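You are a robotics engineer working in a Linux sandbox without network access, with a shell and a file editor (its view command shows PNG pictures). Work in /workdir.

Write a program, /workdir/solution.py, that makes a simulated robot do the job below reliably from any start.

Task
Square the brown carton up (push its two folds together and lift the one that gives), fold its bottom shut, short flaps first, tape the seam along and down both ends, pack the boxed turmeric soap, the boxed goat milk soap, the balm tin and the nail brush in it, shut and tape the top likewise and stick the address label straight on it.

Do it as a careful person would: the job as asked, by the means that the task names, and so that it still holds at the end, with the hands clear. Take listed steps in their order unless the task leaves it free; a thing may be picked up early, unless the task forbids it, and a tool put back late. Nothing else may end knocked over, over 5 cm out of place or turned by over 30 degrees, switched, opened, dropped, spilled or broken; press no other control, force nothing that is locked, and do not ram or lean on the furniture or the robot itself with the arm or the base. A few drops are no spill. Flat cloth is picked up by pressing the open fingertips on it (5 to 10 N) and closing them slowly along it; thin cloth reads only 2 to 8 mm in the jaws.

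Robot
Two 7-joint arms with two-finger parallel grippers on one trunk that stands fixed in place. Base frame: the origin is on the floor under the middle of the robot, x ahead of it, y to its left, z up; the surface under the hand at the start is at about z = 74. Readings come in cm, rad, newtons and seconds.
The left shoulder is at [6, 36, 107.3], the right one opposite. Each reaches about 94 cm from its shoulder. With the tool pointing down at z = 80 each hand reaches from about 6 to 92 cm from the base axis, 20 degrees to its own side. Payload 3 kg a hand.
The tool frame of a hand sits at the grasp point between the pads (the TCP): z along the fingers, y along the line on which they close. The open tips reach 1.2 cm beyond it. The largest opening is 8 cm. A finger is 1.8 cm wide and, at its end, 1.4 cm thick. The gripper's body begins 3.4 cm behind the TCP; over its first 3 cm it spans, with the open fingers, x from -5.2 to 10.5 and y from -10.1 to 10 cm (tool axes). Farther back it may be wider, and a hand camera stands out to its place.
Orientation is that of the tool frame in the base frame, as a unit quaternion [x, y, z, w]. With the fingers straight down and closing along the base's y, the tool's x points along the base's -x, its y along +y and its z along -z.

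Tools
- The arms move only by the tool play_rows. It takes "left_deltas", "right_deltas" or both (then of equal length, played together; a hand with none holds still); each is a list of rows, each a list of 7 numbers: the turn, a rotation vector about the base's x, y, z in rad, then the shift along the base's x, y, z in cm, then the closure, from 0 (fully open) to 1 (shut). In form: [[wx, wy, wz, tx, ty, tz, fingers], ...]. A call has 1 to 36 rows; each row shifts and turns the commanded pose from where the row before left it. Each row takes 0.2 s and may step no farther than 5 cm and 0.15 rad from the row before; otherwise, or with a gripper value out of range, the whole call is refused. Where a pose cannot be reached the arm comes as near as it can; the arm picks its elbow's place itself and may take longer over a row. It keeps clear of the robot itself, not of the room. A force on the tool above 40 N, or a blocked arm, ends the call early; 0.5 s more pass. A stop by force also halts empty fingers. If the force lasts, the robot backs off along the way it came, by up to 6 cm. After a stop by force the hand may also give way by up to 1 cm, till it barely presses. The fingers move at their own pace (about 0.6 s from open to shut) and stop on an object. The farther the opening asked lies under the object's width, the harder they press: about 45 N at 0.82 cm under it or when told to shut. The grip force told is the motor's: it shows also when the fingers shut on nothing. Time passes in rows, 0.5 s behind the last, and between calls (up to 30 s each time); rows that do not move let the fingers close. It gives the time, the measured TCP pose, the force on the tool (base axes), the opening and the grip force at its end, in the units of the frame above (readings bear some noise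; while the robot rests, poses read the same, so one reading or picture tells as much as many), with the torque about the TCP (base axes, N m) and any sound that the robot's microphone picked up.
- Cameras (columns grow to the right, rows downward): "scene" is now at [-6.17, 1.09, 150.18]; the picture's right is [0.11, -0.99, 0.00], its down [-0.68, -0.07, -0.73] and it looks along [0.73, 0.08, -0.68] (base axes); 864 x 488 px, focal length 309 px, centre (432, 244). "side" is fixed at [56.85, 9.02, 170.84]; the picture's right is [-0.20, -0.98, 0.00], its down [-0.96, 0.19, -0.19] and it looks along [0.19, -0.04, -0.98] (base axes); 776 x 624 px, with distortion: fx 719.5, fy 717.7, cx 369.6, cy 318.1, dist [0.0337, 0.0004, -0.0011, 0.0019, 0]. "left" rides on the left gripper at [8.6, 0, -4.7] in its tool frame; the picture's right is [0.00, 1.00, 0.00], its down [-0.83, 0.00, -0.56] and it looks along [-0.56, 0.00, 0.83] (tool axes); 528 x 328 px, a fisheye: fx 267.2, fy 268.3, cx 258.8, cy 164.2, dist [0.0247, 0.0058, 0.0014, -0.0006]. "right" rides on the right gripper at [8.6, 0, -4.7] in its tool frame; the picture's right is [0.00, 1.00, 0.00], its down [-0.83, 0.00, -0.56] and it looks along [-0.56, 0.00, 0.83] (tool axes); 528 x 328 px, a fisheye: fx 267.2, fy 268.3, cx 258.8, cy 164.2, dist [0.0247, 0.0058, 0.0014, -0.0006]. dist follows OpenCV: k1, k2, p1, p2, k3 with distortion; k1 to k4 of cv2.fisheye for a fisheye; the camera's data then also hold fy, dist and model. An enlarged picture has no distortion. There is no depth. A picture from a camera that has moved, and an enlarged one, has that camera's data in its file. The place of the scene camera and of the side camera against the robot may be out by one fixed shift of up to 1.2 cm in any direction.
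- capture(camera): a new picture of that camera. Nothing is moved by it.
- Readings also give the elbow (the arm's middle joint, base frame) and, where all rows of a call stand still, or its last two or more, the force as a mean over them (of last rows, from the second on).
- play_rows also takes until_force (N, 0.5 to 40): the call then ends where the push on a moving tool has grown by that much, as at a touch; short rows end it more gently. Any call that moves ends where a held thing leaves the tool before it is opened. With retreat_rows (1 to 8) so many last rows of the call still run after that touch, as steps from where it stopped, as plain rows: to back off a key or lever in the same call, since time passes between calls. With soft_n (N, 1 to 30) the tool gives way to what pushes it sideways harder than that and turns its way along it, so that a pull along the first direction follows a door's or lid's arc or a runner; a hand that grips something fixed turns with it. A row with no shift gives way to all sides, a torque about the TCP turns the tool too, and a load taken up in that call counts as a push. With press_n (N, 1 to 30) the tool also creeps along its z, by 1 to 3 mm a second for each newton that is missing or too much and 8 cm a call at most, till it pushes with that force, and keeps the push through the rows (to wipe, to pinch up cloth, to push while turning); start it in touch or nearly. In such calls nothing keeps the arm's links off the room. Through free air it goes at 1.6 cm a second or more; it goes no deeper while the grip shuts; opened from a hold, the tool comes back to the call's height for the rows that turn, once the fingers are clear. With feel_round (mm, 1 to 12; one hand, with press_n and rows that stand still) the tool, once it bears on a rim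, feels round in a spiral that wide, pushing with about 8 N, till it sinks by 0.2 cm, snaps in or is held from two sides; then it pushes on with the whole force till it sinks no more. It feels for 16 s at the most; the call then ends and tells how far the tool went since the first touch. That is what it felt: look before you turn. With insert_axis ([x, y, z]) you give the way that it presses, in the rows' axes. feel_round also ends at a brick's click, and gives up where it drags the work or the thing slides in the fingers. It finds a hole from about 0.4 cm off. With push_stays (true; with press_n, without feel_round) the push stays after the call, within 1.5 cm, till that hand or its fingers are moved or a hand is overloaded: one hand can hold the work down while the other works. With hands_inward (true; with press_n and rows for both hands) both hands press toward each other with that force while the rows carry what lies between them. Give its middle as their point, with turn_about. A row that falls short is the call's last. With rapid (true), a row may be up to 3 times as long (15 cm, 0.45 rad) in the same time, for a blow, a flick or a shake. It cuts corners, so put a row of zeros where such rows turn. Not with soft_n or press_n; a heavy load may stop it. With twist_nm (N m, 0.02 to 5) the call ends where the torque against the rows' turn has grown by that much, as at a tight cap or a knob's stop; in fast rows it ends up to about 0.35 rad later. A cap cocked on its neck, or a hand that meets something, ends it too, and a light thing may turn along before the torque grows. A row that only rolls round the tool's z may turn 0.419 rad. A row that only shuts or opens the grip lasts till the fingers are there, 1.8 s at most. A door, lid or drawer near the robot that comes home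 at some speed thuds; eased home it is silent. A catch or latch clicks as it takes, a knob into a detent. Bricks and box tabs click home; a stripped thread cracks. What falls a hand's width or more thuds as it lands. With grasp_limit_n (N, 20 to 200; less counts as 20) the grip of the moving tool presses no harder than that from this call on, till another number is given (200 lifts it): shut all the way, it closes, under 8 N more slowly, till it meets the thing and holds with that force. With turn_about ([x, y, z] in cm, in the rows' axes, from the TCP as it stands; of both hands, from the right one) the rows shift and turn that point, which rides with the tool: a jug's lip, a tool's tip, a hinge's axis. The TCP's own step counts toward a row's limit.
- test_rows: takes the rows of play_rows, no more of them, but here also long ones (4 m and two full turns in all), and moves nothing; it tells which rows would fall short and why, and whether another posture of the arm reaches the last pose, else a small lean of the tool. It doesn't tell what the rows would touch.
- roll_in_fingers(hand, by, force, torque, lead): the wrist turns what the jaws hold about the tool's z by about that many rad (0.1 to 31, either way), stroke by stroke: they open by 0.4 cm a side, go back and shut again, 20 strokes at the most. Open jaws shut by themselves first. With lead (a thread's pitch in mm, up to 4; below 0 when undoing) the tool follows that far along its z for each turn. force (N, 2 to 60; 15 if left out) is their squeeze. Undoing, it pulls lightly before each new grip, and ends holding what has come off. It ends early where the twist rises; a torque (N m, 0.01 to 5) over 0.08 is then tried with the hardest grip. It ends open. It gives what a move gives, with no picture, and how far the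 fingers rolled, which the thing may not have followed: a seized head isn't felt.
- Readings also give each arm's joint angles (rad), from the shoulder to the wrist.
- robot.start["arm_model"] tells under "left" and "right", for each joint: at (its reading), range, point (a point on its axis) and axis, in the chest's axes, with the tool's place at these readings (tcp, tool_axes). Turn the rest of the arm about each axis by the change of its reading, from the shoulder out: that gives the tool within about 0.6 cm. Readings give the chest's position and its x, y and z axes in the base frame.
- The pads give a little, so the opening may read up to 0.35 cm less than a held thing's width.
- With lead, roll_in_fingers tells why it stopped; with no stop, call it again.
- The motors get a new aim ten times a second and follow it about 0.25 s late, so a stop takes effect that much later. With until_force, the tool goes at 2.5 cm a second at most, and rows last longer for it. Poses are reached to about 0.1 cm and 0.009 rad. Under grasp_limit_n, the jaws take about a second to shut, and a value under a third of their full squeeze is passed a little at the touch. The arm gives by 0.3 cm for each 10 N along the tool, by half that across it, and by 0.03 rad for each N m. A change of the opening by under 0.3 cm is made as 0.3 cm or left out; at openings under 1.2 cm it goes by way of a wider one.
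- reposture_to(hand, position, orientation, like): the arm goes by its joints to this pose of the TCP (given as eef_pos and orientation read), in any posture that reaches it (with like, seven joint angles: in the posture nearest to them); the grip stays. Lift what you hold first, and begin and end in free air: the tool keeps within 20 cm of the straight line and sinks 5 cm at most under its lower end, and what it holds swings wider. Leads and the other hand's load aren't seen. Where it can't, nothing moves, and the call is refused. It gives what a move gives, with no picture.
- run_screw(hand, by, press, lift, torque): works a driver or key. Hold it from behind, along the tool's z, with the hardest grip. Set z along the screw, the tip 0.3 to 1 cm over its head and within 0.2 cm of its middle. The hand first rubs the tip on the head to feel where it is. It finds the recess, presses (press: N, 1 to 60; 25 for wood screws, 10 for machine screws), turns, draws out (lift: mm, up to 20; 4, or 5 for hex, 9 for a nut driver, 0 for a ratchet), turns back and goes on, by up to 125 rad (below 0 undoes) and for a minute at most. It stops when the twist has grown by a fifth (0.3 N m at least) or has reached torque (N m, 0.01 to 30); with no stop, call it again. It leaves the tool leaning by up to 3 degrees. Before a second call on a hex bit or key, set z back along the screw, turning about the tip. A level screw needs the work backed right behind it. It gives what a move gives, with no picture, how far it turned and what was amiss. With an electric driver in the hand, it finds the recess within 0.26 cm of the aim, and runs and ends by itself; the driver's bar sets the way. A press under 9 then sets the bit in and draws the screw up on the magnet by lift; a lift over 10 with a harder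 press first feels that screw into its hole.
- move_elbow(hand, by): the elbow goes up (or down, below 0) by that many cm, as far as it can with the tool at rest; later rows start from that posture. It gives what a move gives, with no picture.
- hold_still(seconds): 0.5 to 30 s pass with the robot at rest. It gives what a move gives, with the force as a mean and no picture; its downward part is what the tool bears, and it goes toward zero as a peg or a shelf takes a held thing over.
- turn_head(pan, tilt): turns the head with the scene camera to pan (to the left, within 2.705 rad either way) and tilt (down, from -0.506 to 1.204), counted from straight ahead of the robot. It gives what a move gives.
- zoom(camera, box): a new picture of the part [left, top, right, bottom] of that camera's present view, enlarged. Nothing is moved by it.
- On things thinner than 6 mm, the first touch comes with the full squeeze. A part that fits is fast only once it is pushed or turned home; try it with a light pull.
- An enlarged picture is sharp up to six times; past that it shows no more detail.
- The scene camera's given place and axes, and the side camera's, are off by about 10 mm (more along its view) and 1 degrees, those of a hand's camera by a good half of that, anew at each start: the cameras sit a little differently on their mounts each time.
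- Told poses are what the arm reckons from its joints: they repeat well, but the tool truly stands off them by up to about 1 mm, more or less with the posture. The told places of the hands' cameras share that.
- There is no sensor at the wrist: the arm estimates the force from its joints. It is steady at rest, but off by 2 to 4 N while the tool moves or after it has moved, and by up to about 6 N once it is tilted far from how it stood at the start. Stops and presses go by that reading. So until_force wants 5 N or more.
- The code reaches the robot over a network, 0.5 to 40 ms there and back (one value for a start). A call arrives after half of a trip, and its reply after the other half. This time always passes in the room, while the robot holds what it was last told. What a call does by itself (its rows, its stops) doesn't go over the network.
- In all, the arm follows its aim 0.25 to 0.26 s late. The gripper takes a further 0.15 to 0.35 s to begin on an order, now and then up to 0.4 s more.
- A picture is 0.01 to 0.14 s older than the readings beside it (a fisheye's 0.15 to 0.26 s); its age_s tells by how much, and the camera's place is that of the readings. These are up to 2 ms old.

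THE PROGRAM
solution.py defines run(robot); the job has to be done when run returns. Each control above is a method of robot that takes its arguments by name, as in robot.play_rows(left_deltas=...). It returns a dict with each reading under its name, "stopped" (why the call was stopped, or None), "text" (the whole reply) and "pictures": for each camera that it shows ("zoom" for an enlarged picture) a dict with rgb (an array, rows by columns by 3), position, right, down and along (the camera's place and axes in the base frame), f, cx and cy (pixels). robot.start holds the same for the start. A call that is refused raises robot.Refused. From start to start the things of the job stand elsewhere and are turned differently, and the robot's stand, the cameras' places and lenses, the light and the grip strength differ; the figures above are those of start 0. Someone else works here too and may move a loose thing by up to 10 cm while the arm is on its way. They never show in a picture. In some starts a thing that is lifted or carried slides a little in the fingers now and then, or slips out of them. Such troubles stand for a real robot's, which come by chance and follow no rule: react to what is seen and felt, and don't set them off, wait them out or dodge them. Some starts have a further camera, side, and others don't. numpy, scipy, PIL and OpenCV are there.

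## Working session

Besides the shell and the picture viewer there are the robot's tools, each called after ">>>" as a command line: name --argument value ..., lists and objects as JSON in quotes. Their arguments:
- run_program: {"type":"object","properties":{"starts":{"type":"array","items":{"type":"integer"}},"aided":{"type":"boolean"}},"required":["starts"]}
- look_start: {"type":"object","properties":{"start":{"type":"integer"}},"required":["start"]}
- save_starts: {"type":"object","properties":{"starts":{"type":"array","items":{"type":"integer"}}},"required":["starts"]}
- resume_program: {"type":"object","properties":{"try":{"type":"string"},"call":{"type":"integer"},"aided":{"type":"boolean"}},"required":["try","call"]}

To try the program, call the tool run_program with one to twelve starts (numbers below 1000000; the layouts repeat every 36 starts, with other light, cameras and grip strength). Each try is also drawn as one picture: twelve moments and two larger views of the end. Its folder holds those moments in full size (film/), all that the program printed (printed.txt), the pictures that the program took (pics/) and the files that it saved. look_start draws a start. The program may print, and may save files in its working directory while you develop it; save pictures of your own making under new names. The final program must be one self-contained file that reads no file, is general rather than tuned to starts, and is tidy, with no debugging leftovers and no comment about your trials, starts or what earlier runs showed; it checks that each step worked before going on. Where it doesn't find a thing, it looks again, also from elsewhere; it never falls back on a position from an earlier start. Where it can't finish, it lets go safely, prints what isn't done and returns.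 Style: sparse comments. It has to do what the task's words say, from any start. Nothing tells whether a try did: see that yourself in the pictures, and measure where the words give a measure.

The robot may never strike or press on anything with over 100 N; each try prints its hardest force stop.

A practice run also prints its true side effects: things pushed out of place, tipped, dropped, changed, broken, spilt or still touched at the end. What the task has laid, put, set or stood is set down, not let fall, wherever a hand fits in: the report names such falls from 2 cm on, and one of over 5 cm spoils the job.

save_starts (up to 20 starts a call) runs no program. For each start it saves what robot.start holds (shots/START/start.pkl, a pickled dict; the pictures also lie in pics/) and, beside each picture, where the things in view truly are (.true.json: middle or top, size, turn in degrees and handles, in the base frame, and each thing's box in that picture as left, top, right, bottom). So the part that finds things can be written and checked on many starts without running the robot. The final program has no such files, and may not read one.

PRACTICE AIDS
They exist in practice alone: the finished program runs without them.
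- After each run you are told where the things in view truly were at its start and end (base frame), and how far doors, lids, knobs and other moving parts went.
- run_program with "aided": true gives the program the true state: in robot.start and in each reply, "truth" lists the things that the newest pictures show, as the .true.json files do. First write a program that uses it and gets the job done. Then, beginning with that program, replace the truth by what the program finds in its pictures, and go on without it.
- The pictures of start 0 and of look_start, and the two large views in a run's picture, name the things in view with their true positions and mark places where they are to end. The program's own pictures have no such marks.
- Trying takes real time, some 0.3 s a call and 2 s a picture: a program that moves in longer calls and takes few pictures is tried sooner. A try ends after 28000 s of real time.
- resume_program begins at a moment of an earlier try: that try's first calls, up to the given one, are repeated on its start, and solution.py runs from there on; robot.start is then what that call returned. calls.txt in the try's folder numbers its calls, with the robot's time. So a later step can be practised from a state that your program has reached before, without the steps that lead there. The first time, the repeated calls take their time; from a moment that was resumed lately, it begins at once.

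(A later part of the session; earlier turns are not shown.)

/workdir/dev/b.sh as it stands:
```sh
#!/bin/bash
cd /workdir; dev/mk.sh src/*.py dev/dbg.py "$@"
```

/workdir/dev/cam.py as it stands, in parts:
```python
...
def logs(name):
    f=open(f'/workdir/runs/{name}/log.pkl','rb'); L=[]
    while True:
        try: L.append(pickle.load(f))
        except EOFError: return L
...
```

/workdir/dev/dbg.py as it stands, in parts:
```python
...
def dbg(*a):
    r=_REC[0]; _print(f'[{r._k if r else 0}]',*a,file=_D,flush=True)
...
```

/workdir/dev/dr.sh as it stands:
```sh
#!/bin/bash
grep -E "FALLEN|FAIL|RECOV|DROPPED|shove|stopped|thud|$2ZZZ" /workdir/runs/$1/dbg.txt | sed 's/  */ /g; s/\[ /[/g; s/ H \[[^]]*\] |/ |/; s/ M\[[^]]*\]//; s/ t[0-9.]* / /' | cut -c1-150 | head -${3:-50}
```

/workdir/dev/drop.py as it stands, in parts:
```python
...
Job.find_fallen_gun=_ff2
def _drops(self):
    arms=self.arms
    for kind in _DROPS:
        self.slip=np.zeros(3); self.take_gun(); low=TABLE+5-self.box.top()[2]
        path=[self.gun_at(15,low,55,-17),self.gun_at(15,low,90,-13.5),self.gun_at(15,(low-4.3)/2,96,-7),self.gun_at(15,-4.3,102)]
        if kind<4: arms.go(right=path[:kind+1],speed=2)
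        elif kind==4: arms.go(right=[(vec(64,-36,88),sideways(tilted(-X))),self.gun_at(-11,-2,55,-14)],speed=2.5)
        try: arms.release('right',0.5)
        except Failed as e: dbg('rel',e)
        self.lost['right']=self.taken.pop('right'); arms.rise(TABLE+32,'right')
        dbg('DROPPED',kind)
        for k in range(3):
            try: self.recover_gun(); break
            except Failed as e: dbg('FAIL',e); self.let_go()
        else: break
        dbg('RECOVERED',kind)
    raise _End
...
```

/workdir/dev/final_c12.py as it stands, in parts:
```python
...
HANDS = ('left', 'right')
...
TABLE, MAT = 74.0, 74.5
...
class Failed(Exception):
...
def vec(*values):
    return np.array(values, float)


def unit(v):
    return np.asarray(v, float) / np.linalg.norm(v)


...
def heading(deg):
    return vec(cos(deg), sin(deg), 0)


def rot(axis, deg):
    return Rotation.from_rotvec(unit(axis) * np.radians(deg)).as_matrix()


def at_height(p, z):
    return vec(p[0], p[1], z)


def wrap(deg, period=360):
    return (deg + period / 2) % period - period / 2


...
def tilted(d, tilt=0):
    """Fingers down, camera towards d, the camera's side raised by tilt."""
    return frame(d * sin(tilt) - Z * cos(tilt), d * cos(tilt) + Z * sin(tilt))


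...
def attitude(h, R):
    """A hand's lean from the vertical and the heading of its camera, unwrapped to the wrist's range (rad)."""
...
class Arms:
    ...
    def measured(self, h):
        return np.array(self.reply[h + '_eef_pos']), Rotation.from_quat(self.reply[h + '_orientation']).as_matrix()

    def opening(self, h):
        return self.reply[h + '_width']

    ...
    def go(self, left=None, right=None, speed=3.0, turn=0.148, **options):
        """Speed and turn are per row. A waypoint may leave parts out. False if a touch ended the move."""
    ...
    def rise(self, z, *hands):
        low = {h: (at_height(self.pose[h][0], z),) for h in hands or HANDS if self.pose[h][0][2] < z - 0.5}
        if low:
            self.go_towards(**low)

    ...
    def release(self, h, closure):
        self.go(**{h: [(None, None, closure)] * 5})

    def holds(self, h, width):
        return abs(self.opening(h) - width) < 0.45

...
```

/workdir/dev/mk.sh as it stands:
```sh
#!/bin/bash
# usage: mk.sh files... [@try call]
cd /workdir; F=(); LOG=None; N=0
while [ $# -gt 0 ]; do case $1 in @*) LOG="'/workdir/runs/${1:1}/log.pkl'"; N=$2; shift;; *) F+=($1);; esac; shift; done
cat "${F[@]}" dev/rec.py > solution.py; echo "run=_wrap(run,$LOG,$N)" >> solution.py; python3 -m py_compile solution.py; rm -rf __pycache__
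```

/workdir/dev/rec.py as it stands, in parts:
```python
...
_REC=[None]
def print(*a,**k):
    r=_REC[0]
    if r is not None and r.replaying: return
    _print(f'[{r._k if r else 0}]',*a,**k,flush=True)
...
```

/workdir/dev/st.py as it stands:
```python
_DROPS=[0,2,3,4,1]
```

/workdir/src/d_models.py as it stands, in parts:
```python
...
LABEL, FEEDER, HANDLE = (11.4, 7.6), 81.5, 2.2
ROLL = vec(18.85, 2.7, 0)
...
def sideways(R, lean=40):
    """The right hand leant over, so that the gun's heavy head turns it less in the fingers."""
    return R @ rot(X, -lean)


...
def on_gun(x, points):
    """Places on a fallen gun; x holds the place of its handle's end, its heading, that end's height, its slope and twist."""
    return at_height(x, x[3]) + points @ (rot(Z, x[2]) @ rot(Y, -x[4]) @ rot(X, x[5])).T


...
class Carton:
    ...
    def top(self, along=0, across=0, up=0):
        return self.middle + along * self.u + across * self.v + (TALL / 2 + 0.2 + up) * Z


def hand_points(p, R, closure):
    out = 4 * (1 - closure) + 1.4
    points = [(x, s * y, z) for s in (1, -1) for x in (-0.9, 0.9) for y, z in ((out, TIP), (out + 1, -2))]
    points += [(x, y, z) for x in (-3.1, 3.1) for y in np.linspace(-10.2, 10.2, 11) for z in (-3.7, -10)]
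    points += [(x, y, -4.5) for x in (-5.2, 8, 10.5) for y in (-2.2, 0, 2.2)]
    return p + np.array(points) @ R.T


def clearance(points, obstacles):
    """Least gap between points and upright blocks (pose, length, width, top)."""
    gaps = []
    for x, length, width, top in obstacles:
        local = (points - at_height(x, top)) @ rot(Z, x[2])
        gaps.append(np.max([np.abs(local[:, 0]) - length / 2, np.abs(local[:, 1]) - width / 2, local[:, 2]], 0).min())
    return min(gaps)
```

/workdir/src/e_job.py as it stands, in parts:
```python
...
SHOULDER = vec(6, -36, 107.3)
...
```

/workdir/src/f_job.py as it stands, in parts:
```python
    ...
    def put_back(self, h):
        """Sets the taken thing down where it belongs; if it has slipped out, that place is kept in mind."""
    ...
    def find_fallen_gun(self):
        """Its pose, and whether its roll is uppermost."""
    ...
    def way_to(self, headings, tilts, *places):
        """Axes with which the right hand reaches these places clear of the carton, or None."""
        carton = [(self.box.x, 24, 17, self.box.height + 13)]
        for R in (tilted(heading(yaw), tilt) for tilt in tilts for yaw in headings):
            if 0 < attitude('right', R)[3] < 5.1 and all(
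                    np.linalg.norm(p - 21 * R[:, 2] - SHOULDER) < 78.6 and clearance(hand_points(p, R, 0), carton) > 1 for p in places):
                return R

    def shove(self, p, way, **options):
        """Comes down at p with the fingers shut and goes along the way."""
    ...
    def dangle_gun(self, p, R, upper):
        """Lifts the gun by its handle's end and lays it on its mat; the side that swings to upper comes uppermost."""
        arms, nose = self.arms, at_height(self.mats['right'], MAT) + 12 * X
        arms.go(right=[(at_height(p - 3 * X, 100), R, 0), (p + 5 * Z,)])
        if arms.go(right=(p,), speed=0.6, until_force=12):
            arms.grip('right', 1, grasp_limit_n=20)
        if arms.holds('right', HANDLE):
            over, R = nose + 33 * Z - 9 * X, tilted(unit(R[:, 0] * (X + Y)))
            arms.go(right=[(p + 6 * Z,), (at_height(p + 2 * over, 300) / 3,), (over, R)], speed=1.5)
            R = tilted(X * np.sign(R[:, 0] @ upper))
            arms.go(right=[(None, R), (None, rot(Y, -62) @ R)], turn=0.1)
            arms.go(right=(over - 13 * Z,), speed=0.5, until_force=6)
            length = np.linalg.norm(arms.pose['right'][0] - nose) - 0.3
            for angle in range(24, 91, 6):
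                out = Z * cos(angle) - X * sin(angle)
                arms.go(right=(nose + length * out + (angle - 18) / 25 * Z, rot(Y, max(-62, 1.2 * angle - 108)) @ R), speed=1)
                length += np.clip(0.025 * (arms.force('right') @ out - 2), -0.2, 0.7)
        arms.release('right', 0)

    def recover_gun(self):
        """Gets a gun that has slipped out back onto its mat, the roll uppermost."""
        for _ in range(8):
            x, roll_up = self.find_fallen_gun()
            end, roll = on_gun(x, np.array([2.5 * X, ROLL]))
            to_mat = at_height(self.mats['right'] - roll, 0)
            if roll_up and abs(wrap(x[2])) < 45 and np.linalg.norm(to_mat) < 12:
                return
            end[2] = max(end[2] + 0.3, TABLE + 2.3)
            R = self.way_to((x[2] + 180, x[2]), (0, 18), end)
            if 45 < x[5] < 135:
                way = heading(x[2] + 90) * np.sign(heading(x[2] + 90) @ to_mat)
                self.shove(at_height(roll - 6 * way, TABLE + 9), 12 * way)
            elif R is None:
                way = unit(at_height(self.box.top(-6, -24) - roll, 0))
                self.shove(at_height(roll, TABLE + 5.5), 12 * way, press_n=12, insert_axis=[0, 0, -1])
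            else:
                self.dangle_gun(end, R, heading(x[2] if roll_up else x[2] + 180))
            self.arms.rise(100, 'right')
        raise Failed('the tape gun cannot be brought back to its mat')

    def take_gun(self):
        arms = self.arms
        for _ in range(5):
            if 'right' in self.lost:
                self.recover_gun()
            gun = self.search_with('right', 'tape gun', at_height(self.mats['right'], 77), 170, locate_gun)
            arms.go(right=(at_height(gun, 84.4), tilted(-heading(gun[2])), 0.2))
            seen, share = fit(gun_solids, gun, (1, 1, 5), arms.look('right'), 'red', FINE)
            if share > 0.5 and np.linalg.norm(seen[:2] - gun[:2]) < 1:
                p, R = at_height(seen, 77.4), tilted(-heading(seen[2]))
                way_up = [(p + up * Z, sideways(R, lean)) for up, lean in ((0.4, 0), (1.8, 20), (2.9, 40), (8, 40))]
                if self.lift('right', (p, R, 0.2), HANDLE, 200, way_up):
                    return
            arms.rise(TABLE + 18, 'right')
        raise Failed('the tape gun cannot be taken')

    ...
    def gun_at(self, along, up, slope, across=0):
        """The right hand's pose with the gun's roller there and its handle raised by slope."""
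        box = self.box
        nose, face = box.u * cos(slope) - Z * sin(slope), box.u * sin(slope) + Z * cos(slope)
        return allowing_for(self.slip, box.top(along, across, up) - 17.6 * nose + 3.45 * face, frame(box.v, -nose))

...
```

```bash
cd /workdir && dev/dr.sh 108_start151 | tail -n +10; grep "dangle_gun" runs/108_start151/dbg.txt | sed 's/  */ /g; s/go dangle_gun:[0-9]* t[0-9.]* r//; s/M\[.*\]//' | cut -c1-70 | head -20
```

```text
[194] FALLEN [87.07 -43.43 148.75 76.31 1.82 182.01] False | TRUE H[83.6 -41.3 76.6] C-H[-7.1 6.3 0.6] yaw 149.0 tilt 176
[200] go dangle_gun:1173 r [78.13 -39.59 100.75] F[-1 2 -3] w2.2 >> stopped in row 16 (right hand): the force on the tool changed by as much as was as
[202] FAIL a place is out of reach
[206] go let_go:721 r [72.58 -39.62 101.5 ] F[-2 -1 -1] w3.21 >> stopped in row 4 (right hand): the held thing left the tool; the commanded pose is no
[216] FALLEN [58.43 -33.29 329.14 75.39 22.4 90.16] False | TRUE H[63. -36. 77.7] C-H[8.1 -4.8 1.7] yaw -30.0 tilt 90
[217] go shove:1156 r [69.42 -46.86 91.05] F[1 0 1] w0.0
[218] go shove:1157 r [69.43 -46.87 83.02] F[0 1 0] w0.0
[219] go shove:1159 r [75.63 -36.48 83.08] F[0 1 0] w0.0
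[236] FALLEN [61.91 -29.79 0.92 76.38 0.75 182.37] False | TRUE H[66.2 -29.8 76.6] C-H[9.3 -1.7 0.6] yaw 0.0 tilt 176
[243] go dangle_gun:1173 r [78.12 -39.8 101.18] F[-2 0 -2] w2.2 >> stopped in row 15 (right hand): the force on the tool changed by as much as was ask
[245] FAIL a place is out of reach
[260] FALLEN [67.44 -30.17 307.6 75.34 22.55 92.7 ] False | TRUE H[70.6 -34.5 77.7] C-H[5.7 -7.4 1.7] yaw -52.0 tilt 90
[261] go shove:1156 r [72.41 -46.96 90.99] F[0 1 0] w0.0
[262] go shove:1157 r [72.47 -46.99 83.06] F[0 1 0] w0.0
[263] go shove:1159 r [82.07 -39.63 83.08] F[-1 -1 0] w0.0
[280] FALLEN [83.78 -27.16 300.69 75.99 2.65 183.16] False | TRUE H[85.4 -30.2 76.3] C-H[3.1 -9. 0.9] yaw -60.0 tilt 174
[282] go dangle_gun:1166 r [85.82 -28.9 79.35] F[-2 0 0] w7.99 >> the right forearm leant on something, up to 45 N hardest press of base, trunk or arm
[282] FAIL a hand met something in its way
[282] MISHAP a hand met something in its way ['recover_gun:1198', 'dangle_gun:1166', 'go:376'] stopped in row 8 (right hand): the arm was blocked (for
[195]  [ 84.96 -42.09 81.71] F[-1 2 0] w7.99 
[196]  [ 84.98 -42.12 76.63] F[-2 0 0] w7.99 
[197]  [ 84.99 -42.11 76.65] F[-1 0 0] w2.2 
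[198]  [ 78.19 -39.58 107.47] F[ 0 1 -6] w2.2 
[199]  [ 78.13 -39.65 107.41] F[-4 1 -5] w2.2 
[200]  [ 78.13 -39.59 100.75] F[-1 2 -3] w2.2  >> stopped in row 16 (r
[201]  [ 75.88 -39.67 100.21] F[-3 0 4] w2.2 
[202]  [ 75.4 -39.61 99.73] F[-2 -1 0] w2.2  >> right hand out of reac
[202] MISHAP a place is out of reach ['recover_gun:1198', 'dangle_gun:
[237]  [ 64.42 -29.93 81.66] F[0 1 0] w7.99 
[238]  [ 64.43 -29.97 76.64] F[-2 0 0] w7.99 
[239]  [ 64.42 -29.97 76.63] F[0 0 0] w2.21 
[240]  [ 78.03 -39.76 107.34] F[-1 1 -6] w2.2 
[241]  [ 78.12 -39.84 107.37] F[-2 0 -4] w2.2 
[242]  [ 78.11 -39.8 107.37] F[-2 1 -4] w2.2 
[243]  [ 78.12 -39.8 101.18] F[-2 0 -2] w2.2  >> stopped in row 15 (ri
[244]  [ 75.63 -39.67 100.6 ] F[-2 1 6] w2.2 
[245]  [ 75.51 -39.58 100.52] F[-2 1 5] w2.2  >> right hand out of rea
[245] MISHAP a place is out of reach ['recover_gun:1198', 'dangle_gun:
[281]  [ 85.08 -29.3 81.38] F[-1 1 0] w7.99 
```

```bash
cd /workdir; python3 - <<'E'
import sys; sys.path.insert(0,'dev')
import cam,numpy as np
np.set_printoptions(precision=2,suppress=True)
L=cam.logs('108_start151')
for i in (199,202,245,282):
    nm,kw,r=L[i]; print(i,[l[:330] for l in r['text'].split('\n') if 'reach' in l or 'leant' in l],np.array(r['right_joint angles']),r['right_elbow'],r['right_orientation'])
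print([j['range'] for j in L[0]['arm_model']['right']['joints']] if 'joints' in L[0]['arm_model']['right'] else L[0]['arm_model']['right'].keys())
E
sed -n '/def hand_points/,$p' src/d_models.py; grep -c "" runs/108_start151/dbg.txt; grep -n "^def " dev/kin.py
```

```text
199 [] [-0.04  0.37 -0.09  2.07 -0.34 -0.39 -2.86] [25.1, -37.49, 133.81] [0.859, 0.0, 0.512, -0.001]
202 ['right hand out of reach, approached as far as the arm can: row 1 (row 1: joint 6 at its end (1 is at the shoulder); short by 0.5 cm and 0.0 rad)'] [-0.24  0.48  0.18  2.18 -0.05 -0.59 -3.21] [27.61, -39.6, 131.58] [0.856, 0.002, 0.517, 0.001]
245 ['right hand out of reach, approached as far as the arm can: row 1 (row 1: joint 6 at its end (1 is at the shoulder); short by 0.8 cm and 0.0 rad)'] [-0.28  0.47  0.24  2.18  0.01 -0.59 -3.28] [27.31, -40.01, 131.8] [0.854, -0.001, 0.521, 0.005]
282 ['the right forearm leant on something, up to 45 N'] [ 0.43  1.21 -0.5   1.03  0.23  0.84 -1.98] [36.89, -26.31, 111.82] [0.857, -0.49, 0.143, 0.067]
dict_keys(['at', 'range', 'point', 'axis', 'slides', 'tcp', 'tool_axes'])
def hand_points(p, R, closure):
    out = 4 * (1 - closure) + 1.4
    points = [(x, s * y, z) for s in (1, -1) for x in (-0.9, 0.9) for y, z in ((out, TIP), (out + 1, -2))]
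    points += [(x, y, z) for x in (-3.1, 3.1) for y in np.linspace(-10.2, 10.2, 11) for z in (-3.7, -10)]
    points += [(x, y, -4.5) for x in (-5.2, 8, 10.5) for y in (-2.2, 0, 2.2)]
    return p + np.array(points) @ R.T


def clearance(points, obstacles):
    """Least gap between points and upright blocks (pose, length, width, top)."""
    gaps = []
    for x, length, width, top in obstacles:
        local = (points - at_height(x, top)) @ rot(Z, x[2])
        gaps.append(np.max([np.abs(local[:, 0]) - length / 2, np.abs(local[:, 1]) - width / 2, local[:, 2]], 0).min())
    return min(gaps)
229
3:def rv2m(v):
8:def m2rv(R):
42:def arms(st=None):
45:def follow(arm,q,poses,null=0.15,step=6):
54:def report(arm,q,poses,tag=''):
```

```bash
cd /workdir && python3 - <<'E'
s=open('src/f_job.py').read()
s=s.replace("rot(Y, -62) @ R)], turn=0.1)","rot(Y, -58) @ R)], turn=0.1)")
s=s.replace("rot(Y, max(-62, 1.2 * angle - 108)) @ R)","rot(Y, 0.75 * (angle - 90)) @ R)")
s=s.replace('''            if 0 < attitude('right', R)[3] < 5.1 and all(
                    np.linalg.norm(p - 21 * R[:, 2] - SHOULDER) < 78.6 and clearance(hand_points(p, R, 0), carton) > 1 for p in places):
                return R
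''','''            wrists = np.array(places) - 21 * R[:, 2]
            if (0 < attitude('right', R)[3] < 5.1 and np.linalg.norm(wrists - SHOULDER, axis=1).max() < 78.6
                    and clearance(wrists, carton) > 12 and all(clearance(hand_points(p, R, 0), carton) > 1 for p in places)):
                return R
''')
s=s.replace('''                way = heading(x[2] + 90) * np.sign(heading(x[2] + 90) @ to_mat)
''','''                way = heading(x[2] - 90)
                if np.linalg.norm(to_mat - 9 * way) > max(21, np.linalg.norm(to_mat)):
                    way = -way
''')
open('src/f_job.py','w').write(s)
E
dev/b.sh dev/st.py dev/drop.py @105_start151 197
```

```text
(no output)
```

>>> resume_program --try "105_start151" --call 197 --aided true

```text
start 151: the program crashed; ended at 334 s after 0 calls; force stops 0; side effects: order gun is still touched; picture: runs/109_start151/film.png
truly, at the start (base frame, cm): brown carton middle [68.8, -0.1, 74.2], turned -81.0 degrees; boxed turmeric soap middle [62.3, 24.5, 75.8], turned -90.0 degrees; brown carton inside top [64.7, -0.7, 81.8], turned -81.0 degrees; boxed goat milk soap middle [62.9, 36.5, 75.8], turned -86.0 degrees; balm tin middle [72.2, 23.5, 75.8], turned -93.0 degrees; nail brush middle [73.3, 35.5, 75.9], turned -99.0 degrees; address label middle [84.9, 23.3, 81.5], turned -97.0 degrees; brown carton left bottom flap middle [60.2, 2.2, 74.8], turned to 0.0 degrees (shut 90.0, open 0.0); brown carton front bottom flap middle [60.3, -1.4, 74.2], turned to 0.0 degrees (shut 90.0, open 0.0); brown carton back bottom flap middle [62.6, -16.2, 75.1], turned to 0.0 degrees (shut 90.0, open 0.0); brown carton left wall middle [68.3, 3.4, 74.8], turned to 2.0 degrees (shut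 90.0, open 0.0); goods mat middle [67.8, 30.2, 74.2], turned -93.0 degrees; brown carton back wall middle [71.1, -14.9, 75.1], turned to 178.0 degrees (shut 90.0, open 0.0); brown carton left top flap middle [76.5, 4.7, 74.8], turned to 0.0 degrees (shut 90.0, open 0.0); brown carton front top flap middle [77.4, 1.2, 74.2], turned to 0.0 degrees (shut 90.0, open 0.0); brown carton back top flap middle [79.7, -13.6, 75.1], turned to 0.0 degrees (shut 90.0, open 0.0)
truly, at the end (base frame, cm): brown carton middle [68.5, 3.2, 86.4], turned 163.0 degrees; boxed turmeric soap middle [62.3, 24.5, 75.8], turned -90.0 degrees; brown carton inside top [66.3, -4.2, 90.6], turned 163.0 degrees; boxed goat milk soap middle [62.9, 36.5, 75.8], turned -86.0 degrees; balm tin middle [72.2, 23.5, 75.8], turned -93.0 degrees; nail brush middle [73.3, 35.5, 75.9], turned -99.0 degrees; address label middle [84.9, 23.3, 81.5], turned -97.0 degrees; tape mat middle [74.9, -39.7, 74.2], turned -92.0 degrees; red tape gun middle [76.5, -35.0, 77.2], turned 149.0 degrees; goods mat middle [67.8, 30.2, 74.2], turned -93.0 degrees; brown carton left top flap middle [77.0, -7.4, 78.2], turned to 0.0 degrees (shut 90.0, open 0.0); brown carton left wall middle [77.0, -7.4, 86.4], turned to 89.3 degrees (shut 90.0, open 0.0); brown carton back top flap middle [64.0, -11.4, 77.8], turned to 0.9 degrees (shut 90.0, open 0.0); brown carton back wall middle [64.0, -11.5, 86.4], turned to 90.7 degrees (shut 90.0, open 0.0); brown carton front bottom flap middle [67.7, 0.3, 93.6], turned to 51.4 degrees (shut 90.0, open 0.0); carton leaflet middle [105.2, -7.6, 87.3], turned -93.0 degrees
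truly, parts that move: brown carton left bottom flap turns from 90 (shut) to 0 (open) degrees: 0 at the start, 0 to 93.5 on the way, 93.5 at the end; brown carton front bottom flap turns from 90 (shut) to 0 (open) degrees: 0 at the start, 0 to 51.4 on the way, 51.4 at the end; brown carton back bottom flap turns from 90 (shut) to 0 (open) degrees: 0 at the start, 0 to 50.5 on the way, 50.5 at the end; brown carton left wall turns from 90 (shut) to 0 (open) degrees: 2 at the start, 2 to 89.3 on the way, 89.3 at the end; brown carton back wall turns from 90 (shut) to 0 (open) degrees: 178 at the start, 90.7 to 178 on the way, 90.7 at the end; brown carton left top flap turns from 90 (shut) to 0 (open) degrees: 0 at the start, 0 to 0 on the way, 0 at the end; brown carton front top flap turns from 90 (shut) to 0 (open) degrees: 0 at the start, 0 to 0 on the way, 0 at the end; brown carton back top flap turns from 90 (shut) to 0 (open) degrees: 0 at the start, 0 to 0.9 on the way, 0.9 at the end
!! replay args differ at call 169 play_rows
Traceback (most recent call last):
  File "solution.py", line 1703, in run
    _REC[0]=_Rec(robot,log,n); fn(_REC[0])
                               ~~^^^^^^^^^
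  File "solution.py", line 1653, in run
    try: _run(robot)
         ~~~~^^^^^^^
  File "solution.py", line 1549, in run
    job.attempt(step)
    ~~~~~~~~~~~^^^^^^
  File "solution.py", line 1616, in at2
    at(self,step); dbg('DONE',step.__name__,self.arms.reply['t'])
    ~~^^^^^^^^^^^
  File "solution.py", line 705, in attempt
    return step()
  File "solution.py", line 1644, in _drops
    try: self.recover_gun(); break
         ~~~~~~~~~~~~~~~~^^
  File "solution.py", line 1185, in recover_gun
    x, roll_up = self.find_fallen_gun()
                 ~~~~~~~~~~~~~~~~~~~~^^
  File "solution.py", line 1630, in _ff2
    x,up=_ff(self); dbg('FALLEN',x,up,'H',on_gun(x,vec(6.1,0,0)),'| TRUE',_tg()); return x,up
         ~~~^^^^^^
  File "solution.py", line 1136, in find_fallen_gun
    self.arms.go_towards(PARKED['left'], viewing(middle, heading(yaw), tilt, 43))
    ~~~~~~~~~~~~~~~~~~~~^^^^^^^^^^^^^^^^^^^^^^^^^^^^^^^^^^^^^^^^^^^^^^^^^^^^^^^^^
  File "solution.py", line 408, in go_towards
    self.go(*paths, **options)
    ~~~~~~~^^^^^^^^^^^^^^^^^^^
  File "solution.py", line 376, in go
    if not self.play(steps[:count], options):
           ~~~~~~~~~^^^^^^^^^^^^^^^^^^^^^^^^
  File "solution.py", line 1584, in play2
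    try: return play(self,steps,options)
                ~~~~^^^^^^^^^^^^^^^^^^^^
  File "solution.py", line 390, in play
    self.reply = self.robot.play_rows(**rows, **options)
                 ~~~~~~~~~~~~~~~~~~~~^^^^^^^^^^^^^^^^^^^
  File "solution.py", line 1676, in call
    assert nm==name,('replay differs',s._k+1,nm,name)
           ^^^^^^^^
AssertionError: ('replay differs', 176, 'hold_still', 'play_rows')
```

```bash
cd /workdir && dev/dr.sh 109_start151 | tail -n +10 | grep -v "go shove\|go dangle.*changed"; grep "dangle_gun" runs/109_start151/dbg.txt | sed 's/  */ /g; s/go dangle_gun:[0-9]* t[0-9.]* r//; s/M\[.*\]//' | cut -c1-50 | sed -n 6,19p
```

```text
(no output)
```

```bash
cd /workdir && python3 - <<'E'
s=open('dev/drop.py').read()
a=s.index("def _drops"); b=s.index("        dbg('DROPPED'")
s=s[:a]+'''def _skip(self):
    r=_REC[0]
    if not r.replaying: return False
    while r.replaying:
        nm,kw,x=r._old.pop(0); r._k+=1; _pk.dump((nm,kw,x),r._f)
        if isinstance(x,dict) and 'left_width' in x: self.arms.reply=x
    self.arms.pose={h:(*self.arms.measured(h),1-min(self.arms.opening(h),8)/8) for h in HANDS}
    self.lost['right']=(vec(71.3,-42.45,77.4),tilted(-heading(8.3)),0.2); return True
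def _drops(self):
    arms=self.arms; self.slip=np.zeros(3)
    for kind in [None]*_skip(self)+_DROPS:
        if kind is not None:
            self.take_gun(); low=TABLE+5-self.box.top()[2]
            path=[self.gun_at(15,low,55,-17),self.gun_at(15,low,90,-13.5),self.gun_at(15,(low-4.3)/2,96,-7),self.gun_at(15,-4.3,102)]
            if kind<4: arms.go(right=path[:kind+1],speed=2)
            elif kind==4: arms.go(right=[(vec(64,-36,88),sideways(tilted(-X))),self.gun_at(-11,-2,55,-14)],speed=2.5)
            try: arms.release('right',0.5)
            except Failed as e: dbg('rel',e)
            self.lost['right']=self.taken.pop('right')
        arms.rise(TABLE+32,'right')
'''+s[b:]
s=s.replace("try: self.recover_gun(); break","try: self.take_gun(); self.put_back('right'); break")
open('dev/drop.py','w').write(s)
E
echo "_DROPS=[1,2,3,4]" > dev/st.py; dev/b.sh dev/st.py dev/drop.py @103_start151 185; sed -n 184,187p runs/103_start151/calls.txt | cut -c1-100
```

```text
184 307.6 s play_rows
185 310.3 s play_rows
186 312.6 s play_rows
187 314.3 s play_rows
```

>>> resume_program --try "103_start151" --call 185 --aided true

```text
start 151: the program ran to its end; ended at 489 s after 110 calls; force stops 0; side effects: none; picture: runs/110_start151/film.png
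truly, at the start (base frame, cm): brown carton middle [68.8, -0.1, 74.2], turned -81.0 degrees; boxed turmeric soap middle [62.3, 24.5, 75.8], turned -90.0 degrees; brown carton inside top [64.7, -0.7, 81.8], turned -81.0 degrees; boxed goat milk soap middle [62.9, 36.5, 75.8], turned -86.0 degrees; balm tin middle [72.2, 23.5, 75.8], turned -93.0 degrees; nail brush middle [73.3, 35.5, 75.9], turned -99.0 degrees; address label middle [84.9, 23.3, 81.5], turned -97.0 degrees; brown carton left bottom flap middle [60.2, 2.2, 74.8], turned to 0.0 degrees (shut 90.0, open 0.0); brown carton front bottom flap middle [60.3, -1.4, 74.2], turned to 0.0 degrees (shut 90.0, open 0.0); brown carton back bottom flap middle [62.6, -16.2, 75.1], turned to 0.0 degrees (shut 90.0, open 0.0); brown carton left wall middle [68.3, 3.4, 74.8], turned to 2.0 degrees (shut 90.0, open 0.0); goods mat middle [67.8, 30.2, 74.2], turned -93.0 degrees; brown carton back wall middle [71.1, -14.9, 75.1], turned to 178.0 degrees (shut 90.0, open 0.0); brown carton left top flap middle [76.5, 4.7, 74.8], turned to 0.0 degrees (shut 90.0, open 0.0); brown carton front top flap middle [77.4, 1.2, 74.2], turned to 0.0 degrees (shut 90.0, open 0.0); brown carton back top flap middle [79.7, -13.6, 75.1], turned to 0.0 degrees (shut 90.0, open 0.0)
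truly, at the end (base frame, cm): brown carton middle [68.5, 3.2, 86.4], turned 163.0 degrees; boxed turmeric soap middle [62.3, 24.5, 75.8], turned -90.0 degrees; brown carton inside top [66.3, -4.2, 90.6], turned 163.0 degrees; boxed goat milk soap middle [62.9, 36.5, 75.8], turned -86.0 degrees; balm tin middle [72.2, 23.5, 75.8], turned -93.0 degrees; nail brush middle [73.3, 35.5, 75.9], turned -99.0 degrees; address label middle [84.9, 23.3, 81.5], turned -97.0 degrees; tape mat middle [74.9, -39.7, 74.2], turned -92.0 degrees; goods mat middle [67.8, 30.2, 74.2], turned -93.0 degrees; brown carton back bottom flap middle [64.8, -8.7, 93.6], turned to 50.5 degrees (shut 90.0, open 0.0); red tape gun middle [72.0, -19.6, 78.9], turned 166.0 degrees; brown carton back wall middle [64.0, -11.5, 86.4], turned to 90.7 degrees (shut 90.0, open 0.0); brown carton front bottom flap middle [67.7, 0.3, 93.6], turned to 51.4 degrees (shut 90.0, open 0.0); brown carton left bottom flap middle [73.3, -6.2, 90.6], turned to 93.5 degrees (shut 90.0, open 0.0); brown carton right bottom flap middle [59.2, -2.1, 90.7], turned to 92.5 degrees (shut 90.0, open 0.0); brown carton left wall middle [77.0, -7.4, 86.4], turned to 89.3 degrees (shut 90.0, open 0.0)
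truly, parts that move: brown carton left bottom flap turns from 90 (shut) to 0 (open) degrees: 0 at the start, 0 to 93.5 on the way, 93.5 at the end; brown carton front bottom flap turns from 90 (shut) to 0 (open) degrees: 0 at the start, 0 to 51.4 on the way, 51.4 at the end; brown carton back bottom flap turns from 90 (shut) to 0 (open) degrees: 0 at the start, 0 to 50.5 on the way, 50.5 at the end; brown carton left wall turns from 90 (shut) to 0 (open) degrees: 2 at the start, 2 to 89.3 on the way, 89.3 at the end; brown carton back wall turns from 90 (shut) to 0 (open) degrees: 178 at the start, 90.7 to 178 on the way, 90.7 at the end; brown carton left top flap turns from 90 (shut) to 0 (open) degrees: 0 at the start, 0 to 0 on the way, 0 at the end; brown carton front top flap turns from 90 (shut) to 0 (open) degrees: 0 at the start, 0 to 0 on the way, 0 at the end; brown carton back top flap turns from 90 (shut) to 0 (open) degrees: 0 at the start, 0 to 0.9 on the way, 0.9 at the end
```

```bash
cd /workdir && dev/dr.sh 110_start151 | grep -v "go shove\|go dangle.*changed"; grep "dangle_gun" runs/110_start151/dbg.txt | sed 's/  */ /g; s/go dangle_gun:[0-9]* t[0-9.]* r//; s/M\[.*\]//' | cut -c1-50 | sed -n 6,19p
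```

```text
[186] DROPPED None
[195] FALLEN [87.01 -43.47 148.63 76.4 1.04 182.61] False | TRUE H[83.6 -41.3 76.6] C-H[-7.1 6.3 0.6] yaw 149.0 tilt 176
[213] go dangle_gun:1178 r [58.83 -39.63 77.78] F[-2 -1 -1] w0.43 >> stopped in row 3 (right hand): the held thing left the tool; the commanded pose i
[213] FAIL a thing slipped out of the fingers
[213] MISHAP a thing slipped out of the fingers ['take_gun:1209', 'recover_gun:1201', 'dangle_gun:1178'] stopped in row 3 (right hand): the held thing
[227] FALLEN [60.03 -40.52 0.94 77.34 -0.74 1.71] True | TRUE H[65.8 -40.4 77.4] C-H[9.3 1.9 0. ] yaw 1.0 tilt 0
[241] RECOVERED None
[253] DROPPED 1
[267] FALLEN [86.47 -23.16 166.17 74.81 23.12 90.79] False | TRUE H[81. -21.9 77.2] C-H[-9. 2.3 1.7] yaw 166.0 tilt 90
[267] FAIL the tape gun lies out of reach
[267] MISHAP the tape gun lies out of reach ['take_gun:1209', 'recover_gun:1196', 'shove:1156'] None
[279] FALLEN [86.53 -23.16 166.04 74.79 22.82 90.96] False | TRUE H[81. -21.9 77.2] C-H[-9. 2.3 1.7] yaw 166.0 tilt 90
[279] FAIL the tape gun lies out of reach
[279] MISHAP the tape gun lies out of reach ['take_gun:1209', 'recover_gun:1196', 'shove:1156'] None
[291] FALLEN [86.51 -23.15 165.94 74.79 22.76 90.91] False | TRUE H[81. -21.9 77.2] C-H[-9. 2.3 1.7] yaw 166.0 tilt 90
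[291] FAIL the tape gun lies out of reach
[291] MISHAP the tape gun lies out of reach ['take_gun:1209', 'recover_gun:1196', 'shove:1156'] None
[201]  [ 77.95 -39.76 100.59] F[-2 1 -4] w2.2  >> 
[202]  [ 75.89 -39.69 100.12] F[-1 0 4] w2.2 
[203]  [ 73.27 -39.7 98.83] F[-1 1 0] w2.2 
[204]  [ 70.83 -39.65 97.64] F[-4 1 2] w2.2 
[205]  [ 68.64 -39.68 96.19] F[-2 0 3] w2.2 
[206]  [ 66.55 -39.68 94.8 ] F[-7 2 10] w2.2 
[207]  [ 64.46 -39.63 92.9 ] F[-6 1 9] w2.21 
[208]  [ 62.78 -39.73 90.51] F[-2 1 4] w2.21 
[209]  [ 61.43 -39.65 88.06] F[-4 0 3] w2.23 
[210]  [ 60.32 -39.63 85.53] F[-4 1 3] w2.23 
[211]  [ 59.57 -39.63 82.94] F[-4 0 2] w2.24 
[212]  [ 58.95 -39.59 80.32] F[-4 0 3] w2.23 
[213]  [ 58.83 -39.63 77.78] F[-2 -1 -1] w0.43  >>
[213] MISHAP a thing slipped out of the fingers ['
```

```bash
cd /workdir && python3 - <<'E'
s=open('src/f_job.py').read()
a=s.index("    def recover_gun"); b=s.index("    def take_gun")
s=s[:a]+'''    def recover_gun(self):
        """Gets a gun that has slipped out back onto its mat, the roll uppermost."""
        for _ in range(8):
            x, roll_up = self.find_fallen_gun()
            end, roll = on_gun(x, np.array([3 * X, ROLL]))
            to_mat, on_edge, way = at_height(self.mats['right'] - roll, 0), 45 < x[5] < 135, heading(x[2] - 90)
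            if roll_up and abs(wrap(x[2])) < 45 and np.linalg.norm(to_mat) < 12:
                return
            end[2] = max(end[2] + 0.3, TABLE + 2.3)
            R = self.way_to((x[2] + 180, x[2]), (0, 18), end)
            roomy = np.linalg.norm(to_mat - 9 * way) < 19
            if on_edge and (roomy or R is None):
                way *= 1 if roomy else np.sign(way @ to_mat)
                self.shove(at_height(roll - 6 * way, TABLE + 9), 12 * way)
            elif R is None:
                way = unit(at_height(self.box.top(-6, -24) - roll, 0))
                self.shove(at_height(roll, TABLE + 5.5), 12 * way, press_n=12, insert_axis=[0, 0, -1])
            else:
                self.dangle_gun(end, R, heading(x[2] if roll_up or on_edge else x[2] + 180))
            self.arms.rise(100, 'right')
        raise Failed('the tape gun cannot be brought back to its mat')

'''+s[b:]
s=s.replace('''        if arms.holds('right', HANDLE):
            over, R =''','''        if 1.7 < arms.opening('right') < 4.2:
            over, R =''')
open('src/f_job.py','w').write(s)
E
sed -n 253,257p runs/110_start151/calls.txt | cut -c1-100; echo "_DROPS=[2,3,4]" > dev/st.py; dev/b.sh dev/st.py dev/drop.py @110_start151 253
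```

```text
253 430.5 s play_rows
254 432.1 s play_rows
255 433.6 s play_rows
256 435.1 s play_rows
257 436.7 s play_rows
```

>>> resume_program --try "110_start151" --call 253 --aided true

```text
start 151: the program ran to its end; ended at 486 s after 42 calls; force stops 0; side effects: none; picture: runs/111_start151/film.png
truly, at the start (base frame, cm): brown carton middle [68.8, -0.1, 74.2], turned -81.0 degrees; boxed turmeric soap middle [62.3, 24.5, 75.8], turned -90.0 degrees; brown carton inside top [64.7, -0.7, 81.8], turned -81.0 degrees; boxed goat milk soap middle [62.9, 36.5, 75.8], turned -86.0 degrees; balm tin middle [72.2, 23.5, 75.8], turned -93.0 degrees; nail brush middle [73.3, 35.5, 75.9], turned -99.0 degrees; address label middle [84.9, 23.3, 81.5], turned -97.0 degrees; brown carton left bottom flap middle [60.2, 2.2, 74.8], turned to 0.0 degrees (shut 90.0, open 0.0); brown carton front bottom flap middle [60.3, -1.4, 74.2], turned to 0.0 degrees (shut 90.0, open 0.0); brown carton back bottom flap middle [62.6, -16.2, 75.1], turned to 0.0 degrees (shut 90.0, open 0.0); brown carton left wall middle [68.3, 3.4, 74.8], turned to 2.0 degrees (shut 90.0, open 0.0); goods mat middle [67.8, 30.2, 74.2], turned -93.0 degrees; brown carton back wall middle [71.1, -14.9, 75.1], turned to 178.0 degrees (shut 90.0, open 0.0); brown carton left top flap middle [76.5, 4.7, 74.8], turned to 0.0 degrees (shut 90.0, open 0.0); brown carton front top flap middle [77.4, 1.2, 74.2], turned to 0.0 degrees (shut 90.0, open 0.0); brown carton back top flap middle [79.7, -13.6, 75.1], turned to 0.0 degrees (shut 90.0, open 0.0)
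truly, at the end (base frame, cm): brown carton middle [68.5, 3.2, 86.4], turned 163.0 degrees; boxed turmeric soap middle [62.3, 24.5, 75.8], turned -90.0 degrees; brown carton inside top [66.3, -4.2, 90.6], turned 163.0 degrees; boxed goat milk soap middle [62.9, 36.5, 75.8], turned -86.0 degrees; balm tin middle [72.2, 23.5, 75.8], turned -93.0 degrees; nail brush middle [73.3, 35.5, 75.9], turned -99.0 degrees; address label middle [84.9, 23.3, 81.5], turned -97.0 degrees; tape mat middle [74.9, -39.7, 74.2], turned -92.0 degrees; goods mat middle [67.8, 30.2, 74.2], turned -93.0 degrees; brown carton back bottom flap middle [64.8, -8.7, 93.6], turned to 50.5 degrees (shut 90.0, open 0.0); red tape gun middle [72.0, -19.6, 78.9], turned 166.0 degrees; brown carton back wall middle [64.0, -11.5, 86.4], turned to 90.7 degrees (shut 90.0, open 0.0); brown carton front bottom flap middle [67.7, 0.3, 93.6], turned to 51.4 degrees (shut 90.0, open 0.0); brown carton left bottom flap middle [73.3, -6.2, 90.6], turned to 93.5 degrees (shut 90.0, open 0.0); brown carton right bottom flap middle [59.2, -2.1, 90.7], turned to 92.5 degrees (shut 90.0, open 0.0); brown carton right wall middle [55.5, -1.0, 86.4], turned to 89.3 degrees (shut 90.0, open 0.0)
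truly, parts that move: brown carton left bottom flap turns from 90 (shut) to 0 (open) degrees: 0 at the start, 0 to 93.5 on the way, 93.5 at the end; brown carton front bottom flap turns from 90 (shut) to 0 (open) degrees: 0 at the start, 0 to 51.4 on the way, 51.4 at the end; brown carton back bottom flap turns from 90 (shut) to 0 (open) degrees: 0 at the start, 0 to 50.5 on the way, 50.5 at the end; brown carton left wall turns from 90 (shut) to 0 (open) degrees: 2 at the start, 2 to 89.3 on the way, 89.3 at the end; brown carton back wall turns from 90 (shut) to 0 (open) degrees: 178 at the start, 90.7 to 178 on the way, 90.7 at the end; brown carton left top flap turns from 90 (shut) to 0 (open) degrees: 0 at the start, 0 to 0 on the way, 0 at the end; brown carton front top flap turns from 90 (shut) to 0 (open) degrees: 0 at the start, 0 to 0 on the way, 0 at the end; brown carton back top flap turns from 90 (shut) to 0 (open) degrees: 0 at the start, 0 to 0.9 on the way, 0.9 at the end
```

```bash
cd /workdir && dev/dr.sh 111_start151 | grep -v "go shove\|go dangle.*changed"; grep "dangle_gun" runs/111_start151/dbg.txt | sed 's/  */ /g; s/go dangle_gun:[0-9]* t[0-9.]* r//; s/M\[.*\]//' | cut -c1-50 | sed -n 6,19p
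```

```text
[253] DROPPED None
[267] FALLEN [86.53 -23.15 165.91 74.78 22.75 90.87] False | TRUE H[81. -21.9 77.2] C-H[-9. 2.3 1.7] yaw 166.0 tilt 90
[267] FAIL the tape gun lies out of reach
[267] MISHAP the tape gun lies out of reach ['take_gun:1208', 'recover_gun:1195', 'shove:1156'] None
[279] FALLEN [86.48 -23.2 166.14 74.85 23.31 90.72] False | TRUE H[81. -21.9 77.2] C-H[-9. 2.3 1.7] yaw 166.0 tilt 90
[279] FAIL the tape gun lies out of reach
[279] MISHAP the tape gun lies out of reach ['take_gun:1208', 'recover_gun:1195', 'shove:1156'] None
[291] FALLEN [86.44 -23.28 165.12 74.99 21.86 91.44] False | TRUE H[81. -21.9 77.2] C-H[-9. 2.3 1.7] yaw 166.0 tilt 90
[291] FAIL the tape gun lies out of reach
[291] MISHAP the tape gun lies out of reach ['take_gun:1208', 'recover_gun:1195', 'shove:1156'] None
```

```bash
cd /workdir && sed -i 's/and clearance(wrists, carton) > 12 and all/and clearance(wrists, carton) > 7 - 20 * R[1, 2] and all/' src/f_job.py && dev/b.sh dev/st.py dev/drop.py @110_start151 253
```

```text
(no output)
```

>>> resume_program --try "110_start151" --call 253 --aided true

```text
start 151: the program ran to its end; ended at 487 s after 42 calls; force stops 0; side effects: none; picture: runs/112_start151/film.png
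truly, at the start (base frame, cm): brown carton middle [68.8, -0.1, 74.2], turned -81.0 degrees; boxed turmeric soap middle [62.3, 24.5, 75.8], turned -90.0 degrees; brown carton inside top [64.7, -0.7, 81.8], turned -81.0 degrees; boxed goat milk soap middle [62.9, 36.5, 75.8], turned -86.0 degrees; balm tin middle [72.2, 23.5, 75.8], turned -93.0 degrees; nail brush middle [73.3, 35.5, 75.9], turned -99.0 degrees; address label middle [84.9, 23.3, 81.5], turned -97.0 degrees; brown carton left bottom flap middle [60.2, 2.2, 74.8], turned to 0.0 degrees (shut 90.0, open 0.0); brown carton front bottom flap middle [60.3, -1.4, 74.2], turned to 0.0 degrees (shut 90.0, open 0.0); brown carton back bottom flap middle [62.6, -16.2, 75.1], turned to 0.0 degrees (shut 90.0, open 0.0); brown carton left wall middle [68.3, 3.4, 74.8], turned to 2.0 degrees (shut 90.0, open 0.0); goods mat middle [67.8, 30.2, 74.2], turned -93.0 degrees; brown carton back wall middle [71.1, -14.9, 75.1], turned to 178.0 degrees (shut 90.0, open 0.0); brown carton left top flap middle [76.5, 4.7, 74.8], turned to 0.0 degrees (shut 90.0, open 0.0); brown carton front top flap middle [77.4, 1.2, 74.2], turned to 0.0 degrees (shut 90.0, open 0.0); brown carton back top flap middle [79.7, -13.6, 75.1], turned to 0.0 degrees (shut 90.0, open 0.0)
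truly, at the end (base frame, cm): brown carton middle [68.5, 3.2, 86.4], turned 163.0 degrees; boxed turmeric soap middle [62.3, 24.5, 75.8], turned -90.0 degrees; brown carton inside top [66.3, -4.2, 90.6], turned 163.0 degrees; boxed goat milk soap middle [62.9, 36.5, 75.8], turned -86.0 degrees; balm tin middle [72.2, 23.5, 75.8], turned -93.0 degrees; nail brush middle [73.3, 35.5, 75.9], turned -99.0 degrees; address label middle [84.9, 23.3, 81.5], turned -97.0 degrees; tape mat middle [74.9, -39.7, 74.2], turned -92.0 degrees; goods mat middle [67.8, 30.2, 74.2], turned -93.0 degrees; brown carton back bottom flap middle [64.8, -8.7, 93.6], turned to 50.5 degrees (shut 90.0, open 0.0); red tape gun middle [72.0, -19.6, 78.9], turned 166.0 degrees; brown carton back wall middle [64.0, -11.5, 86.4], turned to 90.7 degrees (shut 90.0, open 0.0); brown carton front bottom flap middle [67.7, 0.3, 93.6], turned to 51.4 degrees (shut 90.0, open 0.0); brown carton left bottom flap middle [73.3, -6.2, 90.6], turned to 93.5 degrees (shut 90.0, open 0.0); brown carton right bottom flap middle [59.2, -2.1, 90.7], turned to 92.5 degrees (shut 90.0, open 0.0); brown carton left wall middle [77.0, -7.4, 86.4], turned to 89.3 degrees (shut 90.0, open 0.0)
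truly, parts that move: brown carton left bottom flap turns from 90 (shut) to 0 (open) degrees: 0 at the start, 0 to 93.5 on the way, 93.5 at the end; brown carton front bottom flap turns from 90 (shut) to 0 (open) degrees: 0 at the start, 0 to 51.4 on the way, 51.4 at the end; brown carton back bottom flap turns from 90 (shut) to 0 (open) degrees: 0 at the start, 0 to 50.5 on the way, 50.5 at the end; brown carton left wall turns from 90 (shut) to 0 (open) degrees: 2 at the start, 2 to 89.3 on the way, 89.3 at the end; brown carton back wall turns from 90 (shut) to 0 (open) degrees: 178 at the start, 90.7 to 178 on the way, 90.7 at the end; brown carton left top flap turns from 90 (shut) to 0 (open) degrees: 0 at the start, 0 to 0 on the way, 0 at the end; brown carton front top flap turns from 90 (shut) to 0 (open) degrees: 0 at the start, 0 to 0 on the way, 0 at the end; brown carton back top flap turns from 90 (shut) to 0 (open) degrees: 0 at the start, 0 to 0.9 on the way, 0.9 at the end
```

```bash
cd /workdir && dev/dr.sh 112_start151 | grep -v "go shove\|go dangle.*changed"; grep "dangle_gun" runs/112_start151/dbg.txt | sed 's/  */ /g; s/go dangle_gun:[0-9]* t[0-9.]* r//; s/M\[.*\]//' | cut -c1-50 | sed -n 6,19p
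```

```text
[253] DROPPED None
[267] FALLEN [86.48 -23.23 165.08 74.91 21.88 91.59] False | TRUE H[81. -21.9 77.2] C-H[-9. 2.3 1.7] yaw 166.0 tilt 90
[267] FAIL the tape gun lies out of reach
[267] MISHAP the tape gun lies out of reach ['take_gun:1208', 'recover_gun:1195', 'shove:1156'] None
[279] FALLEN [86.45 -23.26 164.55 74.96 21.27 91.92] False | TRUE H[81. -21.9 77.2] C-H[-9. 2.3 1.7] yaw 166.0 tilt 90
[279] FAIL the tape gun lies out of reach
[279] MISHAP the tape gun lies out of reach ['take_gun:1208', 'recover_gun:1195', 'shove:1156'] None
[291] FALLEN [86.44 -23.26 165.27 74.99 21.85 91.55] False | TRUE H[81. -21.9 77.2] C-H[-9. 2.3 1.7] yaw 166.0 tilt 90
[291] FAIL the tape gun lies out of reach
[291] MISHAP the tape gun lies out of reach ['take_gun:1208', 'recover_gun:1195', 'shove:1156'] None
```

```bash
cd /workdir && sed -n 14,53p dev/kin.py; grep -m3 "dangle_gun" runs/099_start151/dbg.txt | cut -c1-120
```

```text
        s.at=np.array(m['at']); s.lim=np.array(m['range']); s.pt=np.array(m['point'])+chest
        s.ax=np.array(m['axis']); s.ax/=np.linalg.norm(s.ax,axis=1)[:,None]
        s.tcp=np.array(m['tcp'])+chest; s.R0=Rot.from_matrix(np.array(m['tool_axes']).T).as_matrix()
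    def fk(s,q):
        R=np.eye(3); t=np.zeros(3); P=np.zeros((7,3)); Ax=np.zeros((7,3))
        for i in range(7):
            P[i]=R@s.pt[i]+t; Ax[i]=R@s.ax[i]
            Q=rv2m(s.ax[i]*(q[i]-s.at[i])); t=R@(s.pt[i]-Q@s.pt[i])+t; R=R@Q
        return R@s.tcp+t,R@s.R0,P,Ax
    def ik(s,p,R,q,n=60,null=0.0,pref=None):
        q=np.array(q,float); mid=s.lim.mean(1); half=(s.lim[:,1]-s.lim[:,0])/2
        for it in range(n):
            t,Q,P,Ax=s.fk(q)
            e=np.r_[(p-t)/30,m2rv(R@Q.T)]
            J=np.vstack([np.cross(Ax,t-P).T/30,Ax.T])
            en=np.linalg.norm(e)
            if en<3e-4 and (null==0 or it>n*0.6): break
            Ji=J.T@np.linalg.inv(J@J.T+(1e-3+0.02*min(en,1)**2)*np.eye(6))
            dq=Ji@e
            if null and it<n*0.6:
                u=(q-mid)/half; g=-u**5*2 if pref is None else pref-q
                dq+=null*(g-Ji@(J@g))
            dq*=min(1,0.4/max(np.abs(dq).max(),1e-9))
            q=np.clip(q+dq,s.lim[:,0],s.lim[:,1])
        t,Q,P,Ax=s.fk(q)
        return q,np.linalg.norm(p-t)+30*np.linalg.norm(m2rv(R@Q.T))
    def margin(s,q):
        m=np.minimum(q-s.lim[:,0],s.lim[:,1]-q); m[3]=min(q[3]-0.467,s.lim[3,1]-q[3]); return m
def arms(st=None):
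    if st is None: st=pickle.load(open('/workdir/shots/0/start.pkl','rb'))
    return {h:Arm(st['arm_model'][h]) for h in ('left','right')}
def follow(arm,q,poses,null=0.15,step=6):
    """walks poses [(p,R)], gives list of (q,err)"""
    out=[]; p0,R0=arm.fk(q)[:2]
    for p,R in [x[:2] for x in poses]:
        rv=m2rv(R@R0.T); n=int(max(np.linalg.norm(p-p0)/step,np.linalg.norm(rv)/0.25))+1; worst=0; mm=9
        for k in range(1,n+1):
            q,e=arm.ik(p0+(p-p0)*k/n,rv2m(rv*k/n)@R0,q,n=20,null=null); worst=max(worst,e); mm=min(mm,arm.margin(q).min())
        out.append((q,worst,mm)); p0,R0=p,R
    return out
[170]   go dangle_gun:1167 t271.5 r [ 82.73 -22.39  81.69] F[0 0 0] w7.99 M[-0.1  0.   0.2]
[171]   go dangle_gun:1168 t273.0 r [ 82.7  -22.43  76.64] F[-1  0  1] w7.99 M[-0.3 -0.   0.1]
[172]   go dangle_gun:1169 t275.8 r [ 82.69 -22.42  76.66] F[-1 -1  1] w3.46 M[-0.   0.1  0.2]
```

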